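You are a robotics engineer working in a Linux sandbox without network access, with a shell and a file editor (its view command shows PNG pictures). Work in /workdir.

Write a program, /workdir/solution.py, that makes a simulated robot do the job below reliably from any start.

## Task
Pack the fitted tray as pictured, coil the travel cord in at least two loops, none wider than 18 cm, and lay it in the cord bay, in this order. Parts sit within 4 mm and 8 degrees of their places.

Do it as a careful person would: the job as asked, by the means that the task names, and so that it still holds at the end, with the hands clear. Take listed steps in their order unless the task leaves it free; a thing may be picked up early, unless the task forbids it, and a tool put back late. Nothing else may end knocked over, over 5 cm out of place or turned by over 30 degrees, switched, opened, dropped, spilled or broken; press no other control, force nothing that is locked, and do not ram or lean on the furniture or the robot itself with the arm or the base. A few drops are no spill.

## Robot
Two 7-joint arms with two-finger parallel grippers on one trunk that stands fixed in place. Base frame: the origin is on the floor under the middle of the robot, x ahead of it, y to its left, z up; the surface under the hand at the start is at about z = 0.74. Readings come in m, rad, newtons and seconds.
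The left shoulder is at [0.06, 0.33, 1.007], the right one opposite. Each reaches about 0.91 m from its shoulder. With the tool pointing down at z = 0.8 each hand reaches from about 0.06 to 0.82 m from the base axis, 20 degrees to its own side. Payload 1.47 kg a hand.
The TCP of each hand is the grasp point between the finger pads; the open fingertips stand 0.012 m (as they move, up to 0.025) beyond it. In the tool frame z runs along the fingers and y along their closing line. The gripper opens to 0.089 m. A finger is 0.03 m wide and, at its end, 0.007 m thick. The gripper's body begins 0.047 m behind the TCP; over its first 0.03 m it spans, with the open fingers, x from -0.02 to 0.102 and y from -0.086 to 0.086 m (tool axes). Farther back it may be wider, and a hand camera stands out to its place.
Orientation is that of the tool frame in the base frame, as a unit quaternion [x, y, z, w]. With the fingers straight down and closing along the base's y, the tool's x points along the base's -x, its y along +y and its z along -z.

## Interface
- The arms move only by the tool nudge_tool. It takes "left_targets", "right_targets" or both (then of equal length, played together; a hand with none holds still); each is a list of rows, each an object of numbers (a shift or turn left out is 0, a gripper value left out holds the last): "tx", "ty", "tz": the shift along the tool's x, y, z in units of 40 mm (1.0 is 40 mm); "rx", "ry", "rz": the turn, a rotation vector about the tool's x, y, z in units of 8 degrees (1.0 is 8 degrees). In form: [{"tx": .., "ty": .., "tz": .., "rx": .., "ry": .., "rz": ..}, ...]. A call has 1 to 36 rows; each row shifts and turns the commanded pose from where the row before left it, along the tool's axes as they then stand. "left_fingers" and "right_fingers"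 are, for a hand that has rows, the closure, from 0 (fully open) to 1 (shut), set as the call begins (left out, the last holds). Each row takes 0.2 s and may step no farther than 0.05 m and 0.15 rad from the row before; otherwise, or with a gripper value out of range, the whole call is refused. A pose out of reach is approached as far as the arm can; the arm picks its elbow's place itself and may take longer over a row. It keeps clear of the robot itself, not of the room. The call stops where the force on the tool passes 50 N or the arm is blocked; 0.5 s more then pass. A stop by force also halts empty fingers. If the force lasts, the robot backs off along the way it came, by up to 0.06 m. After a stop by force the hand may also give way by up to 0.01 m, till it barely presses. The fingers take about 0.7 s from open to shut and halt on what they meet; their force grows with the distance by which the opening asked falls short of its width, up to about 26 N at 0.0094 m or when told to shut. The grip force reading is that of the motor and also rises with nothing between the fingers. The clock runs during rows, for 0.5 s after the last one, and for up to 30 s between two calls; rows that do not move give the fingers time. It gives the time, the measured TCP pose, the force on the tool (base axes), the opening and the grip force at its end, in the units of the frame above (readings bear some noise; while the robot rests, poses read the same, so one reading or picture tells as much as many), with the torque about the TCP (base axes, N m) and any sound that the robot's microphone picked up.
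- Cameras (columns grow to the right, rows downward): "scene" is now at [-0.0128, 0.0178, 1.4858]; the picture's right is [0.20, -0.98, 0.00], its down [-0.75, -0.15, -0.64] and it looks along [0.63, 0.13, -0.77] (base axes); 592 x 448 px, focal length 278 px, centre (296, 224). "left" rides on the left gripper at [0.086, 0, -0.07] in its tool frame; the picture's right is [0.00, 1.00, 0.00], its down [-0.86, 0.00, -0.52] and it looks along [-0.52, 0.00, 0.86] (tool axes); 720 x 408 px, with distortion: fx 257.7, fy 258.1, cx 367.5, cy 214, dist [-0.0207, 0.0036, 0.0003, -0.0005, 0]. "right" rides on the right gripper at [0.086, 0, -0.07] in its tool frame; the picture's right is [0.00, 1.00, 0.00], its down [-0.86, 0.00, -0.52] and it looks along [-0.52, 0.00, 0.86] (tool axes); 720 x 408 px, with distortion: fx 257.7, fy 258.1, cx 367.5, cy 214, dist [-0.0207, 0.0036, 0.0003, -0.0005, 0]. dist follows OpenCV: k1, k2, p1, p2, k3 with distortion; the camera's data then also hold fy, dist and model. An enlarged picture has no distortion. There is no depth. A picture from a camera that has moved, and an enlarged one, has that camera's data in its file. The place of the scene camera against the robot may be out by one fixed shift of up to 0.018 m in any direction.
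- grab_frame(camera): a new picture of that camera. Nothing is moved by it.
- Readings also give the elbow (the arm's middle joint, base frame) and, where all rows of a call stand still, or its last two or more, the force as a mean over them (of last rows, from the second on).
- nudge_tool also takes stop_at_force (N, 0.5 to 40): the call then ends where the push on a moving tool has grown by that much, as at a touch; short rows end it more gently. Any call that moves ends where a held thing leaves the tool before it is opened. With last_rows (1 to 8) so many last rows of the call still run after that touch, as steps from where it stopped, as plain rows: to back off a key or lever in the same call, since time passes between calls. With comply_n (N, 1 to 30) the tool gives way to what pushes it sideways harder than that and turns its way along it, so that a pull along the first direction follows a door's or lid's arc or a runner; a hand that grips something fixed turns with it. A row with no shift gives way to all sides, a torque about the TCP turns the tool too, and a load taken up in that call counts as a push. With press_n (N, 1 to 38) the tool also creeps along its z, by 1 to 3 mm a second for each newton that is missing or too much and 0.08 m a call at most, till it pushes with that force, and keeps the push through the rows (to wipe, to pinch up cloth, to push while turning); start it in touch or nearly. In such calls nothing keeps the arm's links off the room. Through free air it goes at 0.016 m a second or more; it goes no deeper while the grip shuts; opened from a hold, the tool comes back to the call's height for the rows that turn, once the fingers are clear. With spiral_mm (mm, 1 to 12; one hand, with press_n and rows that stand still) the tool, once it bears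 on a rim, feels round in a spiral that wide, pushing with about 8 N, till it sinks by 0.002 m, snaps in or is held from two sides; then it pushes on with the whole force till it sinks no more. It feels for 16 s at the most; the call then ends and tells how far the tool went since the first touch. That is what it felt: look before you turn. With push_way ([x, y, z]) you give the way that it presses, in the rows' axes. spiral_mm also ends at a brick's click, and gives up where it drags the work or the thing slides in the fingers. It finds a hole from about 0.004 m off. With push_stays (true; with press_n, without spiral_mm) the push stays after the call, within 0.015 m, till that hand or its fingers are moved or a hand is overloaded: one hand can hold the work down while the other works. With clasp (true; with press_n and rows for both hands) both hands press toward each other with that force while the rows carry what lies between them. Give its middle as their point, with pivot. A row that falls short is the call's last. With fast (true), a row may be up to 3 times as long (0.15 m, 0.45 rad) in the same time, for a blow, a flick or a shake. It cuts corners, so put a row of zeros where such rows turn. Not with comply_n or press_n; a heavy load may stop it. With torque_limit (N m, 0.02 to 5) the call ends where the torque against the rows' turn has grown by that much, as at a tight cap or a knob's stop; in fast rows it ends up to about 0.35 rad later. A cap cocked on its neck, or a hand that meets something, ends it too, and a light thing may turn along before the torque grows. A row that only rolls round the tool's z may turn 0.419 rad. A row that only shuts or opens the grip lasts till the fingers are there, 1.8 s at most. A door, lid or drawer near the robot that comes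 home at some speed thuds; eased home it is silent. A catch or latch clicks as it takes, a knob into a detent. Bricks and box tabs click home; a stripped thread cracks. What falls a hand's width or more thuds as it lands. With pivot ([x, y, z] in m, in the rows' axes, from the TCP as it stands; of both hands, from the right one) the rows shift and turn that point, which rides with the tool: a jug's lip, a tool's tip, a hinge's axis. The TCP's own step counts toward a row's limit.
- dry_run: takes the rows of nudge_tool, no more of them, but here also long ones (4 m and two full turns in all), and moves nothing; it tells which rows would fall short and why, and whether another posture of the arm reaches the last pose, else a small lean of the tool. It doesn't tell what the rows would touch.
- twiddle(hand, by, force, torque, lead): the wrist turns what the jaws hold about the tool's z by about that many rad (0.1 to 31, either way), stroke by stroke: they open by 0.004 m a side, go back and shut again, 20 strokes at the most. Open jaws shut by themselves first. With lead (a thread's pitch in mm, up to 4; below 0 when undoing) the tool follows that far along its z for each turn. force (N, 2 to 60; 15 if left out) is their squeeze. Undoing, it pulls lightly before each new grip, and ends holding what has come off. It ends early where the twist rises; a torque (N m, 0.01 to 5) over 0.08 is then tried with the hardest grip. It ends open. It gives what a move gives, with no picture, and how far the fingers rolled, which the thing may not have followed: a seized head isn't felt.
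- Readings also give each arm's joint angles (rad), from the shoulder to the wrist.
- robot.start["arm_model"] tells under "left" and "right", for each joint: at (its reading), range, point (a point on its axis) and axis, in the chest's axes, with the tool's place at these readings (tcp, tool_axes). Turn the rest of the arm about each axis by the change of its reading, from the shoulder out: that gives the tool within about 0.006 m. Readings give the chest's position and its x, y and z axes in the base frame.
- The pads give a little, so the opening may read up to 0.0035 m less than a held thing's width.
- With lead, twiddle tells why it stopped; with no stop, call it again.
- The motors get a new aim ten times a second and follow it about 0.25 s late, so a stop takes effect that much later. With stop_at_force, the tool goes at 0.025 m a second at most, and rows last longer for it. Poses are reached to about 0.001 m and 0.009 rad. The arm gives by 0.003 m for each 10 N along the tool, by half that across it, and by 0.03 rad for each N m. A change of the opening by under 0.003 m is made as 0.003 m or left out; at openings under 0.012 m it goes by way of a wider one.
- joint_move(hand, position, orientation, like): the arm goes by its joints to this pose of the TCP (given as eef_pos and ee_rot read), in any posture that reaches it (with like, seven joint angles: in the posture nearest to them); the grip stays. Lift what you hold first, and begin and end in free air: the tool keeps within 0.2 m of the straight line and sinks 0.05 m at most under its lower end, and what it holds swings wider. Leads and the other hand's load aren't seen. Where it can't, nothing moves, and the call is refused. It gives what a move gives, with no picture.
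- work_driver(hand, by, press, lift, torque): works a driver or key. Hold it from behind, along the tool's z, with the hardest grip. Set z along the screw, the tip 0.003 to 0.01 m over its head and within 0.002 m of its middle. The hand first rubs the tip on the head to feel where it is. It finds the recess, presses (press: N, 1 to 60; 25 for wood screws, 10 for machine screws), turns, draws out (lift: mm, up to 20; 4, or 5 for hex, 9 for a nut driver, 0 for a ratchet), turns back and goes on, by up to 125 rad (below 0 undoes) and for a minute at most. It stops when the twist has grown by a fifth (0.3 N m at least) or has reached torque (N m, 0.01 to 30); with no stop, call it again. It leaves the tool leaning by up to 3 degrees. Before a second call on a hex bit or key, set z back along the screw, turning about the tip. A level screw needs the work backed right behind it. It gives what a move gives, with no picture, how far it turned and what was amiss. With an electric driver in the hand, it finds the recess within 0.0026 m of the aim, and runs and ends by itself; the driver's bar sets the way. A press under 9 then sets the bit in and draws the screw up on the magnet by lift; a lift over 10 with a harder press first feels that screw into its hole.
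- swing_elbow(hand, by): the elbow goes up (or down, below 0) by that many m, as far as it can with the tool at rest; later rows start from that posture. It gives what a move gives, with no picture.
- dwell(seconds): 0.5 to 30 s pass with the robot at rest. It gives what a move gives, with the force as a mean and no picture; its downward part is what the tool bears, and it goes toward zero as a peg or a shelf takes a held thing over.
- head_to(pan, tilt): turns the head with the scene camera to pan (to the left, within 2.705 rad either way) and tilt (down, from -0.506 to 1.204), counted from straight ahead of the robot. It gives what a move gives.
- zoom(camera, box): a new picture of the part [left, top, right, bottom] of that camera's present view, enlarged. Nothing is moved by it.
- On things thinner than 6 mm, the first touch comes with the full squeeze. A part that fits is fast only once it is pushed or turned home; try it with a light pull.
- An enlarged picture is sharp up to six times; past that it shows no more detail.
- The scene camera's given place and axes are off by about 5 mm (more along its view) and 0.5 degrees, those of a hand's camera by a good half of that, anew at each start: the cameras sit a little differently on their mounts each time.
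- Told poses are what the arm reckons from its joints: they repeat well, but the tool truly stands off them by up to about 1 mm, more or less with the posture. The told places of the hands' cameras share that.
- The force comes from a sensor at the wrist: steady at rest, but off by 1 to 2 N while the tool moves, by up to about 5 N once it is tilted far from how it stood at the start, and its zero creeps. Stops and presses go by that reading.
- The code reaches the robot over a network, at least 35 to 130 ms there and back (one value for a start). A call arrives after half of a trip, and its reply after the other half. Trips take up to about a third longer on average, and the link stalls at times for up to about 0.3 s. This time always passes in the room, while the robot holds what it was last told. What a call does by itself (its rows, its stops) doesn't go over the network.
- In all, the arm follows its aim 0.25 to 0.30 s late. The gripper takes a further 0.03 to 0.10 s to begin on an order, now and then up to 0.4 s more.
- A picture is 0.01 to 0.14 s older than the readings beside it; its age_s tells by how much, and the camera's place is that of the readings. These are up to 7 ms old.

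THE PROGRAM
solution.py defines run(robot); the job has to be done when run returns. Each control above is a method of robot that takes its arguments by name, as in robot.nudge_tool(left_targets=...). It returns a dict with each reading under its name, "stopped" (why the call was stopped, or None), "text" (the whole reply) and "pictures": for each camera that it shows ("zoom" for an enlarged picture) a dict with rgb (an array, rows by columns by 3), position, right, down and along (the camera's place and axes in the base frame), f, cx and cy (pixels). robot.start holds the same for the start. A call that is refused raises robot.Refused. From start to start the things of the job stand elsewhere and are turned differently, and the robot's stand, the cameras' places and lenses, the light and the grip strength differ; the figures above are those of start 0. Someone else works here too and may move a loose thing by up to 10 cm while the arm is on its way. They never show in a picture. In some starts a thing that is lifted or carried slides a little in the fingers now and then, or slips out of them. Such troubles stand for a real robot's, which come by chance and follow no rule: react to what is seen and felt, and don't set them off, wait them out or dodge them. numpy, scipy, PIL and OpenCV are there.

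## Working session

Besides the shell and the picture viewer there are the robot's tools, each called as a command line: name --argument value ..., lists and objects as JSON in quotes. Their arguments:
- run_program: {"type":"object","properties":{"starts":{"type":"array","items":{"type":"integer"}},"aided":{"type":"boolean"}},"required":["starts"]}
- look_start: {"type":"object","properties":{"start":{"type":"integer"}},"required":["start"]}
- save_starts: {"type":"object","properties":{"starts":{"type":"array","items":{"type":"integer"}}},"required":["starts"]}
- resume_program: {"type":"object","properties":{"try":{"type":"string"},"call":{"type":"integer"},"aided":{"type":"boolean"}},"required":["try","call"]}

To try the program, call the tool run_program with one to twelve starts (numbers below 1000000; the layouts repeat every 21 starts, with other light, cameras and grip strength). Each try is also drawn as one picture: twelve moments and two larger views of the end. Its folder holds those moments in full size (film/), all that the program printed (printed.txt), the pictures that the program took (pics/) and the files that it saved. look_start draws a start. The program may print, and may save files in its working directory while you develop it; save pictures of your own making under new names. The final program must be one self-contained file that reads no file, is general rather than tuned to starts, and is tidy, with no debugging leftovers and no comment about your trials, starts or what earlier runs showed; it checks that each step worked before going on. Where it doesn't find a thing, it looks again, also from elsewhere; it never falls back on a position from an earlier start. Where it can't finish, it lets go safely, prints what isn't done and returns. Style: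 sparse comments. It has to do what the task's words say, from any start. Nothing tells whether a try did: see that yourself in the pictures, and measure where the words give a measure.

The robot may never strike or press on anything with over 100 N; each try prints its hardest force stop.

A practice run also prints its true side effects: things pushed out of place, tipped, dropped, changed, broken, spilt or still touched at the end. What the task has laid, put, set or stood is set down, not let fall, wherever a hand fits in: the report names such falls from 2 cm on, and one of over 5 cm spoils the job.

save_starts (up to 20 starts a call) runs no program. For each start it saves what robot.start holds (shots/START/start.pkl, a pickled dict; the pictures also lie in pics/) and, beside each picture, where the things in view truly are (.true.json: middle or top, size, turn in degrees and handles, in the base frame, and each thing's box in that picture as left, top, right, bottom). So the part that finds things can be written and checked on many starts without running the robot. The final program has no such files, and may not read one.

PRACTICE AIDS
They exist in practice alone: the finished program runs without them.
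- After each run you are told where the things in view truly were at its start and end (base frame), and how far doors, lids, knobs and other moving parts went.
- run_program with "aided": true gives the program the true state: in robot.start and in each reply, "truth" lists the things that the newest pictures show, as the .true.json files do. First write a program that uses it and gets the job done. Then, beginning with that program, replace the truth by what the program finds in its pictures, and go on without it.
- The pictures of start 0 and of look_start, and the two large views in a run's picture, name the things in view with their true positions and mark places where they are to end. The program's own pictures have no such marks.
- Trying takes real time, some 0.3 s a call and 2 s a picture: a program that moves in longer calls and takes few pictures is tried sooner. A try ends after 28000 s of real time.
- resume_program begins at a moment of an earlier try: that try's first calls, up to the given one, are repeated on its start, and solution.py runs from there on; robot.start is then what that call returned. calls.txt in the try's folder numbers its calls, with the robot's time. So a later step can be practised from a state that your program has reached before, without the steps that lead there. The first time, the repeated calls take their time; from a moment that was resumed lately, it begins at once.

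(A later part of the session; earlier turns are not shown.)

run_program --starts '[100,101,102,103,104,105,106,107,108,109,110,111]' --aided true

```text
start 100: the program ran to its end; ended at 776 s after 430 calls; force stops 0; side effects: none; picture: runs/065_start100/film.png
truly, at the start (base frame, m): blue travel dryer middle [0.731, 0.403, 0.761], turned -92.0 degrees; diffuser bowl middle [0.849, -0.205, 0.768], turned -71.0 degrees; styling nozzle middle [0.406, -0.372, 0.767], turned -173.0 degrees; plug adapter middle [0.572, -0.271, 0.76], turned -60.0 degrees; heat spray middle [0.68, -0.225, 0.775], turned 29.0 degrees; round brush middle [0.759, -0.255, 0.755], turned -90.0 degrees; heat spray cap middle [0.812, -0.332, 0.752], turned 171.0 degrees; travel cord middle [0.511, 0.207, 0.743]; cord bay top [0.586, -0.038, 0.745], turned -90.0 degrees; lint filter middle [0.5, -0.49, 0.749], turned -90.0 degrees; travel dryer plug middle [0.464, -0.273, 0.748], turned -180.0 degrees; motor carrier middle [0.6, -0.48, 0.752], turned -90.0 degrees; mica sleeve middle [0.7, -0.49, 0.771], turned -90.0 degrees; filter cap middle [0.5, -0.58, 0.752], turned -90.0 degrees; fan rotor middle [0.6, -0.58, 0.753], turned -90.0 degrees; fitted tray middle [0.625, 0.06, 0.762], turned -90.0 degrees
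truly, at the end (base frame, m): blue travel dryer middle [0.597, 0.149, 0.781], turned -89.0 degrees; diffuser bowl middle [0.638, 0.109, 0.773], turned -70.0 degrees; styling nozzle middle [0.716, 0.211, 0.772], turned -88.0 degrees; plug adapter middle [0.717, 0.147, 0.765], turned -89.0 degrees; heat spray middle [0.717, 0.089, 0.78], turned -2.0 degrees; round brush middle [0.713, -0.033, 0.76], turned -90.0 degrees; heat spray cap middle [0.717, 0.089, 0.807], turned -159.0 degrees; travel cord middle [0.58, -0.05, 0.753]; cord bay top [0.588, -0.037, 0.745], turned -90.0 degrees; lint filter middle [0.5, -0.49, 0.749], turned -90.0 degrees; filter cap middle [0.5, -0.58, 0.752], turned -90.0 degrees; motor carrier middle [0.6, -0.48, 0.752], turned -90.0 degrees; fan rotor middle [0.6, -0.58, 0.753], turned -90.0 degrees
The tray is packed and the cord is coiled in its bay.

start 101: the program ran to its end; ended at 1037 s after 592 calls; force stops 0; side effects: none; picture: runs/065_start101/film.png
truly, at the start (base frame, m): blue travel dryer middle [0.731, 0.453, 0.761], turned -92.0 degrees; diffuser bowl middle [0.651, -0.207, 0.768], turned -57.0 degrees; styling nozzle middle [0.547, -0.264, 0.767], turned -78.0 degrees; plug adapter middle [0.86, -0.163, 0.76], turned 63.0 degrees; heat spray middle [0.807, -0.328, 0.775], turned -85.0 degrees; round brush middle [0.749, -0.199, 0.755], turned -89.0 degrees; heat spray cap middle [0.518, -0.379, 0.752], turned -129.0 degrees; travel cord middle [0.511, 0.258, 0.743]; cord bay top [0.586, 0.012, 0.745], turned -90.0 degrees; travel dryer plug middle [0.465, -0.223, 0.748], turned -180.0 degrees; fitted tray middle [0.625, 0.11, 0.762], turned -90.0 degrees; lint filter middle [0.5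, -0.44, 0.749], turned -90.0 degrees; motor carrier middle [0.6, -0.43, 0.752], turned -90.0 degrees; filter cap middle [0.5, -0.53, 0.752], turned -90.0 degrees; mica sleeve middle [0.7, -0.44, 0.771], turned -90.0 degrees; fan rotor middle [0.6, -0.53, 0.753], turned -90.0 degrees
truly, at the end (base frame, m): blue travel dryer middle [0.596, 0.203, 0.781], turned -89.0 degrees; diffuser bowl middle [0.637, 0.161, 0.773], turned -40.0 degrees; styling nozzle middle [0.715, 0.264, 0.772], turned -88.0 degrees; plug adapter middle [0.717, 0.199, 0.765], turned 92.0 degrees; heat spray middle [0.719, 0.143, 0.78], turned -70.0 degrees; round brush middle [0.719, 0.019, 0.76], turned -88.0 degrees; heat spray cap middle [0.719, 0.143, 0.807], turned -128.0 degrees; travel cord middle [0.586, 0.023, 0.756]; cord bay top [0.592, 0.013, 0.745], turned -89.0 degrees; lint filter middle [0.5, -0.44, 0.749], turned -90.0 degrees; filter cap middle [0.5, -0.53, 0.752], turned -90.0 degrees; motor carrier middle [0.6, -0.43, 0.752], turned -90.0 degrees; fan rotor middle [0.6, -0.53, 0.753], turned -90.0 degrees
The tray is packed and the cord is coiled in its bay.

start 102: the program ran to its end; ended at 1219 s after 691 calls; force stops 0; side effects: none; picture: runs/065_start102/film.png
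truly, at the start (base frame, m): blue travel dryer middle [0.731, 0.403, 0.761], turned -92.0 degrees; diffuser bowl middle [0.864, -0.241, 0.768], turned -20.0 degrees; styling nozzle middle [0.707, -0.404, 0.767], turned -14.0 degrees; plug adapter middle [0.602, -0.345, 0.76], turned -95.0 degrees; heat spray middle [0.657, -0.293, 0.775], turned -138.0 degrees; round brush middle [0.741, -0.271, 0.755], turned -81.0 degrees; heat spray cap middle [0.499, -0.358, 0.752], turned -131.0 degrees; travel cord middle [0.511, 0.208, 0.743]; cord bay top [0.586, -0.038, 0.745], turned -90.0 degrees; travel dryer plug middle [0.465, -0.273, 0.748], turned -180.0 degrees; motor carrier middle [0.6, -0.48, 0.752], turned -90.0 degrees; lint filter middle [0.5, -0.49, 0.749], turned -90.0 degrees; mica sleeve middle [0.7, -0.49, 0.771], turned -90.0 degrees; filter cap middle [0.5, -0.58, 0.752], turned -90.0 degrees; fan rotor middle [0.6, -0.58, 0.753], turned -90.0 degrees; fitted tray middle [0.625, 0.06, 0.762], turned -90.0 degrees
truly, at the end (base frame, m): blue travel dryer middle [0.597, 0.148, 0.781], turned -91.0 degrees; diffuser bowl middle [0.638, 0.106, 0.773], turned 10.0 degrees; styling nozzle middle [0.717, 0.208, 0.772], turned -90.0 degrees; plug adapter middle [0.718, 0.144, 0.765], turned -90.0 degrees; heat spray middle [0.716, 0.086, 0.78], turned -135.0 degrees; round brush middle [0.716, -0.036, 0.76], turned -90.0 degrees; heat spray cap middle [0.716, 0.086, 0.807], turned -98.0 degrees; travel cord middle [0.584, -0.024, 0.761]; cord bay top [0.59, -0.041, 0.745], turned -90.0 degrees; lint filter middle [0.5, -0.49, 0.749], turned -90.0 degrees; filter cap middle [0.5, -0.58, 0.752], turned -90.0 degrees; motor carrier middle [0.6, -0.48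, 0.752], turned -90.0 degrees; fan rotor middle [0.6, -0.58, 0.753], turned -90.0 degrees
Stopped because the cord is not seen in two small loops. Not done: cord

start 103: the program ran to its end; ended at 1145 s after 654 calls; force stops 0; side effects: none; picture: runs/065_start103/film.png
truly, at the start (base frame, m): blue travel dryer middle [0.781, 0.403, 0.761], turned -92.0 degrees; diffuser bowl middle [0.713, -0.306, 0.768], turned -70.0 degrees; styling nozzle middle [0.658, -0.203, 0.767], turned -78.0 degrees; plug adapter middle [0.882, -0.173, 0.76], turned -18.0 degrees; heat spray middle [0.595, -0.349, 0.775], turned 21.0 degrees; round brush middle [0.83, -0.287, 0.755], turned -105.0 degrees; heat spray cap middle [0.754, -0.433, 0.752], turned 81.0 degrees; travel cord middle [0.561, 0.208, 0.743]; cord bay top [0.636, -0.038, 0.745], turned -90.0 degrees; travel dryer plug middle [0.515, -0.273, 0.748], turned -180.0 degrees; lint filter middle [0.55, -0.49, 0.749], turned -90.0 degrees; fitted tray middle [0.675, 0.06, 0.762], turned -90.0 degrees; motor carrier middle [0.65, -0.48, 0.752], turned -90.0 degrees; filter cap middle [0.55, -0.58, 0.752], turned -90.0 degrees; fan rotor middle [0.65, -0.58, 0.753], turned -90.0 degrees; mica sleeve middle [0.75, -0.49, 0.771], turned -90.0 degrees
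truly, at the end (base frame, m): blue travel dryer middle [0.643, 0.152, 0.788], turned -94.0 degrees; diffuser bowl middle [0.686, 0.109, 0.773], turned -56.0 degrees; styling nozzle middle [0.767, 0.21, 0.772], turned -90.0 degrees; plug adapter middle [0.767, 0.146, 0.765], turned -90.0 degrees; heat spray middle [0.766, 0.088, 0.78], turned 22.0 degrees; round brush middle [0.763, -0.036, 0.761], turned -90.0 degrees; heat spray cap middle [0.766, 0.088, 0.807], turned 66.0 degrees; travel cord middle [0.633, -0.019, 0.759]; cord bay top [0.637, -0.037, 0.745], turned -90.0 degrees; lint filter middle [0.55, -0.49, 0.749], turned -90.0 degrees; filter cap middle [0.55, -0.58, 0.752], turned -90.0 degrees
Stopped because the cord is not seen in two small loops. Not done: cord

start 104: the program ran to its end; ended at 1010 s after 641 calls; force stops 0; side effects: none; picture: runs/065_start104/film.png
truly, at the start (base frame, m): blue travel dryer middle [0.731, 0.403, 0.761], turned -92.0 degrees; diffuser bowl middle [0.575, -0.233, 0.768], turned 94.0 degrees; styling nozzle middle [0.549, -0.398, 0.767], turned -1.0 degrees; plug adapter middle [0.762, -0.282, 0.76], turned 41.0 degrees; heat spray middle [0.89, -0.344, 0.775], turned 1.0 degrees; round brush middle [0.682, -0.239, 0.755], turned -82.0 degrees; heat spray cap middle [0.632, -0.361, 0.752], turned -167.0 degrees; travel cord middle [0.511, 0.208, 0.743]; cord bay top [0.586, -0.038, 0.745], turned -90.0 degrees; travel dryer plug middle [0.465, -0.273, 0.748], turned -180.0 degrees; fitted tray middle [0.625, 0.06, 0.762], turned -90.0 degrees; lint filter middle [0.5, -0.49, 0.749], turned -90.0 degrees; motor carrier middle [0.6, -0.48, 0.752], turned -90.0 degrees; filter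 cap middle [0.5, -0.58, 0.752], turned -90.0 degrees; mica sleeve middle [0.7, -0.49, 0.771], turned -90.0 degrees; fan rotor middle [0.6, -0.58, 0.753], turned -90.0 degrees
truly, at the end (base frame, m): blue travel dryer middle [0.594, 0.148, 0.781], turned -89.0 degrees; diffuser bowl middle [0.636, 0.109, 0.773], turned 94.0 degrees; styling nozzle middle [0.715, 0.21, 0.772], turned 87.0 degrees; plug adapter middle [0.715, 0.146, 0.765], turned 90.0 degrees; heat spray middle [0.716, 0.089, 0.78], turned 76.0 degrees; round brush middle [0.71, -0.034, 0.76], turned -90.0 degrees; heat spray cap middle [0.716, 0.089, 0.807], turned -167.0 degrees; travel cord middle [0.452, -0.027, 0.757]; cord bay top [0.586, -0.038, 0.745], turned -90.0 degrees; lint filter middle [0.5, -0.49, 0.749], turned -90.0 degrees; filter cap middle [0.5, -0.58, 0.752], turned -90.0 degrees; motor carrier middle [0.6, -0.48, 0.752], turned -90.0 degrees; fan rotor middle [0.6, -0.58, 0.753], turned -90.0 degrees
Stopped because the fingers do not get the cord's first stretch. Not done: cord

start 105: the program ran to its end; ended at 791 s after 453 calls; force stops 0; side effects: none; picture: runs/065_start105/film.png
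truly, at the start (base frame, m): blue travel dryer middle [0.731, 0.453, 0.761], turned -92.0 degrees; diffuser bowl middle [0.6, -0.26, 0.768], turned -70.0 degrees; styling nozzle middle [0.854, -0.149, 0.767], turned 129.0 degrees; plug adapter middle [0.645, -0.136, 0.76], turned -63.0 degrees; heat spray middle [0.748, -0.352, 0.775], turned 129.0 degrees; round brush middle [0.758, -0.195, 0.755], turned -85.0 degrees; heat spray cap middle [0.511, -0.308, 0.752], turned -66.0 degrees; travel cord middle [0.511, 0.258, 0.743]; cord bay top [0.586, 0.012, 0.745], turned -90.0 degrees; travel dryer plug middle [0.465, -0.223, 0.748], turned -180.0 degrees; lint filter middle [0.5, -0.44, 0.749], turned -90.0 degrees; motor carrier middle [0.6, -0.43, 0.752], turned -90.0 degrees; fitted tray middle [0.625, 0.11, 0.762], turned -90.0 degrees; filter cap middle [0.5, -0.53, 0.752], turned -90.0 degrees; mica sleeve middle [0.7, -0.44, 0.771], turned -90.0 degrees; fan rotor middle [0.6, -0.53, 0.753], turned -90.0 degrees
truly, at the end (base frame, m): blue travel dryer middle [0.597, 0.195, 0.781], turned -88.0 degrees; diffuser bowl middle [0.636, 0.157, 0.773], turned -54.0 degrees; styling nozzle middle [0.717, 0.258, 0.772], turned 90.0 degrees; plug adapter middle [0.716, 0.193, 0.765], turned -90.0 degrees; heat spray middle [0.716, 0.137, 0.78], turned -141.0 degrees; round brush middle [0.709, 0.012, 0.76], turned -90.0 degrees; heat spray cap middle [0.716, 0.137, 0.807], turned -50.0 degrees; travel cord middle [0.577, -0.005, 0.754]; cord bay top [0.586, 0.01, 0.745], turned -90.0 degrees; lint filter middle [0.5, -0.44, 0.749], turned -90.0 degrees; filter cap middle [0.5, -0.53, 0.752], turned -90.0 degrees; motor carrier middle [0.6, -0.43, 0.752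], turned -90.0 degrees; fan rotor middle [0.6, -0.53, 0.753], turned -90.0 degrees
The tray is packed and the cord is coiled in its bay.

start 106: the program ran to its end; ended at 1030 s after 561 calls; force stops 0; side effects: none; picture: runs/065_start106/film.png
truly, at the start (base frame, m): blue travel dryer middle [0.731, 0.453, 0.761], turned -92.0 degrees; diffuser bowl middle [0.622, -0.186, 0.768], turned -131.0 degrees; styling nozzle middle [0.857, -0.168, 0.767], turned 81.0 degrees; plug adapter middle [0.474, -0.304, 0.76], turned -165.0 degrees; heat spray middle [0.68, -0.355, 0.775], turned -170.0 degrees; round brush middle [0.755, -0.218, 0.755], turned -90.0 degrees; heat spray cap middle [0.633, -0.273, 0.752], turned 91.0 degrees; travel cord middle [0.511, 0.258, 0.743]; cord bay top [0.586, 0.012, 0.745], turned -90.0 degrees; travel dryer plug middle [0.465, -0.223, 0.748], turned -180.0 degrees; motor carrier middle [0.6, -0.43, 0.752], turned -90.0 degrees; lint filter middle [0.5, -0.44, 0.749], turned -90.0 degrees; mica sleeve middle [0.7, -0.44, 0.771], turned -90.0 degrees; filter cap middle [0.5, -0.53, 0.752], turned -90.0 degrees; fan rotor middle [0.6, -0.53, 0.753], turned -90.0 degrees; heater coil middle [0.7, -0.53, 0.769], turned -90.0 degrees
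truly, at the end (base frame, m): blue travel dryer middle [0.597, 0.186, 0.781], turned -88.0 degrees; diffuser bowl middle [0.637, 0.148, 0.773], turned -115.0 degrees; styling nozzle middle [0.716, 0.25, 0.772], turned 90.0 degrees; plug adapter middle [0.716, 0.184, 0.765], turned -89.0 degrees; heat spray middle [0.718, 0.128, 0.78], turned -111.0 degrees; round brush middle [0.712, 0.004, 0.76], turned -90.0 degrees; heat spray cap middle [0.718, 0.128, 0.807], turned 119.0 degrees; travel cord middle [0.59, -0.015, 0.775]; cord bay top [0.588, 0.001, 0.745], turned -90.0 degrees; lint filter middle [0.5, -0.44, 0.749], turned -90.0 degrees; filter cap middle [0.5, -0.53, 0.752], turned -90.0 degrees; motor carrier middle [0.6, -0.43, 0.752], turned -90.0 degrees; fan rotor middle [0.6, -0.53, 0.753], turned -90.0 degrees
Stopped because the cord is not seen in two small loops. Not done: cord

start 107: the program ran to its end; ended at 793 s after 451 calls; force stops 0; side effects: none; picture: runs/065_start107/film.png
truly, at the start (base frame, m): blue travel dryer middle [0.731, 0.403, 0.761], turned -92.0 degrees; diffuser bowl middle [0.557, -0.265, 0.768], turned -88.0 degrees; styling nozzle middle [0.661, -0.195, 0.767], turned -99.0 degrees; plug adapter middle [0.889, -0.184, 0.76], turned 78.0 degrees; heat spray middle [0.707, -0.405, 0.775], turned -59.0 degrees; round brush middle [0.737, -0.246, 0.755], turned -88.0 degrees; heat spray cap middle [0.797, -0.196, 0.752], turned 58.0 degrees; travel cord middle [0.511, 0.208, 0.743]; cord bay top [0.586, -0.038, 0.745], turned -90.0 degrees; fitted tray middle [0.625, 0.06, 0.762], turned -90.0 degrees; travel dryer plug middle [0.465, -0.273, 0.748], turned -180.0 degrees; lint filter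 middle [0.5, -0.49, 0.749], turned -90.0 degrees
truly, at the end (base frame, m): blue travel dryer middle [0.597, 0.149, 0.781], turned -88.0 degrees; diffuser bowl middle [0.636, 0.111, 0.773], turned -88.0 degrees; styling nozzle middle [0.716, 0.213, 0.772], turned -89.0 degrees; plug adapter middle [0.716, 0.147, 0.765], turned 91.0 degrees; heat spray middle [0.716, 0.091, 0.78], turned 30.0 degrees; round brush middle [0.711, -0.033, 0.761], turned -90.0 degrees; heat spray cap middle [0.716, 0.091, 0.807], turned 73.0 degrees; travel cord middle [0.576, -0.05, 0.754]; cord bay top [0.587, -0.036, 0.745], turned -90.0 degrees; lint filter middle [0.5, -0.49, 0.749], turned -90.0 degrees; filter cap middle [0.5, -0.58, 0.752], turned -90.0 degrees; motor carrier middle [0.6, -0.48, 0.752], turned -90.0 degrees; fan rotor middle [0.6, -0.58, 0.753], turned -90.0 degrees
The tray is packed and the cord is coiled in its bay.

start 108: the program ran to its end; ended at 830 s after 475 calls; force stops 0; side effects: none; picture: runs/065_start108/film.png
truly, at the start (base frame, m): blue travel dryer middle [0.781, 0.403, 0.761], turned -92.0 degrees; diffuser bowl middle [0.731, -0.362, 0.768], turned 95.0 degrees; styling nozzle middle [0.595, -0.205, 0.767], turned -115.0 degrees; plug adapter middle [0.934, -0.312, 0.76], turned 179.0 degrees; heat spray middle [0.594, -0.291, 0.775], turned -167.0 degrees; round brush middle [0.814, -0.281, 0.755], turned -91.0 degrees; heat spray cap middle [0.565, -0.367, 0.752], turned 139.0 degrees; travel cord middle [0.561, 0.208, 0.743]; cord bay top [0.636, -0.038, 0.745], turned -90.0 degrees; travel dryer plug middle [0.515, -0.273, 0.748], turned -180.0 degrees; lint filter middle [0.55, -0.49, 0.749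], turned -90.0 degrees; fitted tray middle [0.675, 0.06, 0.762], turned -90.0 degrees; motor carrier middle [0.65, -0.48, 0.752], turned -90.0 degrees; filter cap middle [0.55, -0.58, 0.752], turned -90.0 degrees
truly, at the end (base frame, m): blue travel dryer middle [0.647, 0.145, 0.781], turned -88.0 degrees; diffuser bowl middle [0.687, 0.104, 0.773], turned 95.0 degrees; styling nozzle middle [0.767, 0.207, 0.772], turned -91.0 degrees; plug adapter middle [0.766, 0.142, 0.765], turned 90.0 degrees; heat spray middle [0.767, 0.084, 0.78], turned -126.0 degrees; round brush middle [0.763, -0.04, 0.761], turned -90.0 degrees; heat spray cap middle [0.767, 0.084, 0.807], turned 139.0 degrees; travel cord middle [0.627, -0.056, 0.754]; cord bay top [0.637, -0.041, 0.745], turned -90.0 degrees; lint filter middle [0.55, -0.49, 0.749], turned -90.0 degrees; filter cap middle [0.55, -0.58, 0.752], turned -90.0 degrees
The tray is packed and the cord is coiled in its bay.

start 109: the program ran to its end; ended at 1102 s after 622 calls; force stops 0; side effects: none; picture: runs/065_start109/film.png
truly, at the start (base frame, m): blue travel dryer middle [0.781, 0.403, 0.761], turned -92.0 degrees; diffuser bowl middle [0.88, -0.361, 0.768], turned -34.0 degrees; styling nozzle middle [0.568, -0.386, 0.767], turned -30.0 degrees; plug adapter middle [0.682, -0.306, 0.76], turned -17.0 degrees; heat spray middle [0.744, -0.415, 0.775], turned -62.0 degrees; round brush middle [0.748, -0.27, 0.755], turned -91.0 degrees; heat spray cap middle [0.588, -0.256, 0.752], turned -99.0 degrees; travel cord middle [0.561, 0.208, 0.743]; cord bay top [0.636, -0.038, 0.745], turned -90.0 degrees; fitted tray middle [0.675, 0.06, 0.762], turned -90.0 degrees; filter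 cap middle [0.55, -0.58, 0.752], turned -90.0 degrees; lint filter middle [0.55, -0.49, 0.749], turned -90.0 degrees; outlet grille middle [0.545, -0.9, 0.749], turned -90.0 degrees; fan rotor middle [0.65, -0.58, 0.753], turned -90.0 degrees; travel dryer plug middle [0.515, -0.273, 0.748], turned -180.0 degrees
truly, at the end (base frame, m): blue travel dryer middle [0.645, 0.149, 0.781], turned -91.0 degrees; diffuser bowl middle [0.685, 0.106, 0.773], turned -4.0 degrees; styling nozzle middle [0.766, 0.207, 0.772], turned -91.0 degrees; plug adapter middle [0.766, 0.143, 0.765], turned -89.0 degrees; heat spray middle [0.767, 0.086, 0.78], turned -3.0 degrees; round brush middle [0.762, -0.037, 0.761], turned -89.0 degrees; heat spray cap middle [0.767, 0.086, 0.807], turned -69.0 degrees; travel cord middle [0.624, -0.017, 0.757]; cord bay top [0.637, -0.04, 0.745], turned -90.0 degrees; lint filter middle [0.55, -0.49, 0.749], turned -90.0 degrees; filter cap middle [0.55, -0.58, 0.752], turned -90.0 degrees
The tray is packed and the cord is coiled in its bay.

start 110: the program ran to its end; ended at 1070 s after 610 calls; force stops 0; side effects: none; picture: runs/065_start110/film.png
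truly, at the start (base frame, m): blue travel dryer middle [0.781, 0.403, 0.761], turned -92.0 degrees; diffuser bowl middle [0.768, -0.321, 0.768], turned 85.0 degrees; styling nozzle middle [0.672, -0.244, 0.767], turned -92.0 degrees; plug adapter middle [0.589, -0.185, 0.76], turned -22.0 degrees; heat spray middle [0.655, -0.326, 0.775], turned 130.0 degrees; round brush middle [0.869, -0.265, 0.755], turned -75.0 degrees; heat spray cap middle [0.419, -0.399, 0.752], turned -164.0 degrees; travel cord middle [0.561, 0.208, 0.743]; cord bay top [0.636, -0.038, 0.745], turned -90.0 degrees; travel dryer plug middle [0.515, -0.273, 0.748], turned -180.0 degrees; lint filter middle [0.55, -0.49, 0.749], turned -90.0 degrees; motor carrier middle [0.65, -0.48, 0.752], turned -90.0 degrees; mica sleeve middle [0.75, -0.49, 0.771], turned -90.0 degrees; filter cap middle [0.55, -0.58, 0.752], turned -90.0 degrees; fan rotor middle [0.65, -0.58, 0.753], turned -90.0 degrees; heater coil middle [0.75, -0.58, 0.769], turned -90.0 degrees
truly, at the end (base frame, m): blue travel dryer middle [0.653, 0.175, 0.781], turned -89.0 degrees; diffuser bowl middle [0.691, 0.134, 0.773], turned 100.0 degrees; styling nozzle middle [0.772, 0.235, 0.772], turned -94.0 degrees; plug adapter middle [0.772, 0.17, 0.765], turned -90.0 degrees; heat spray middle [0.77, 0.114, 0.78], turned 127.0 degrees; round brush middle [0.766, -0.01, 0.761], turned -89.0 degrees; heat spray cap middle [0.77, 0.114, 0.807], turned -134.0 degrees; travel cord middle [0.629, -0.013, 0.756]; cord bay top [0.641, -0.012, 0.745], turned -91.0 degrees; lint filter middle [0.55, -0.49, 0.749], turned -90.0 degrees; filter cap middle [0.55, -0.58, 0.752], turned -90.0 degrees
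Stopped because the cord is not seen in two small loops. Not done: cord

start 111: the program ran to its end; ended at 1010 s after 563 calls; force stops 0; side effects: none; picture: runs/065_start111/film.png
truly, at the start (base frame, m): blue travel dryer middle [0.731, 0.453, 0.761], turned -92.0 degrees; diffuser bowl middle [0.549, -0.151, 0.768], turned -70.0 degrees; styling nozzle middle [0.921, -0.183, 0.767], turned -130.0 degrees; plug adapter middle [0.396, -0.276, 0.76], turned 6.0 degrees; heat spray middle [0.603, -0.252, 0.775], turned 179.0 degrees; round brush middle [0.754, -0.233, 0.755], turned -89.0 degrees; heat spray cap middle [0.623, -0.361, 0.752], turned -149.0 degrees; travel cord middle [0.511, 0.258, 0.743]; cord bay top [0.586, 0.012, 0.745], turned -90.0 degrees; fitted tray middle [0.625, 0.11, 0.762], turned -90.0 degrees; travel dryer plug middle [0.465, -0.223, 0.748], turned -180.0 degrees; lint filter middle [0.5, -0.44, 0.749], turned -90.0 degrees; motor carrier middle [0.6, -0.43, 0.752], turned -90.0 degrees
truly, at the end (base frame, m): blue travel dryer middle [0.598, 0.207, 0.781], turned -90.0 degrees; diffuser bowl middle [0.639, 0.166, 0.773], turned -70.0 degrees; styling nozzle middle [0.719, 0.27, 0.772], turned -90.0 degrees; plug adapter middle [0.719, 0.204, 0.765], turned 91.0 degrees; heat spray middle [0.719, 0.146, 0.78], turned 149.0 degrees; round brush middle [0.713, 0.022, 0.761], turned -90.0 degrees; heat spray cap middle [0.719, 0.146, 0.807], turned -163.0 degrees; travel cord middle [0.582, 0.048, 0.752]; cord bay top [0.589, 0.021, 0.745], turned -90.0 degrees; lint filter middle [0.5, -0.44, 0.749], turned -90.0 degrees; filter cap middle [0.5, -0.53, 0.752], turned -90.0 degrees; motor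 carrier middle [0.6, -0.43, 0.752], turned -90.0 degrees; fan rotor middle [0.6, -0.53, 0.753], turned -90.0 degrees
The tray is packed and the cord is coiled in its bay.
```

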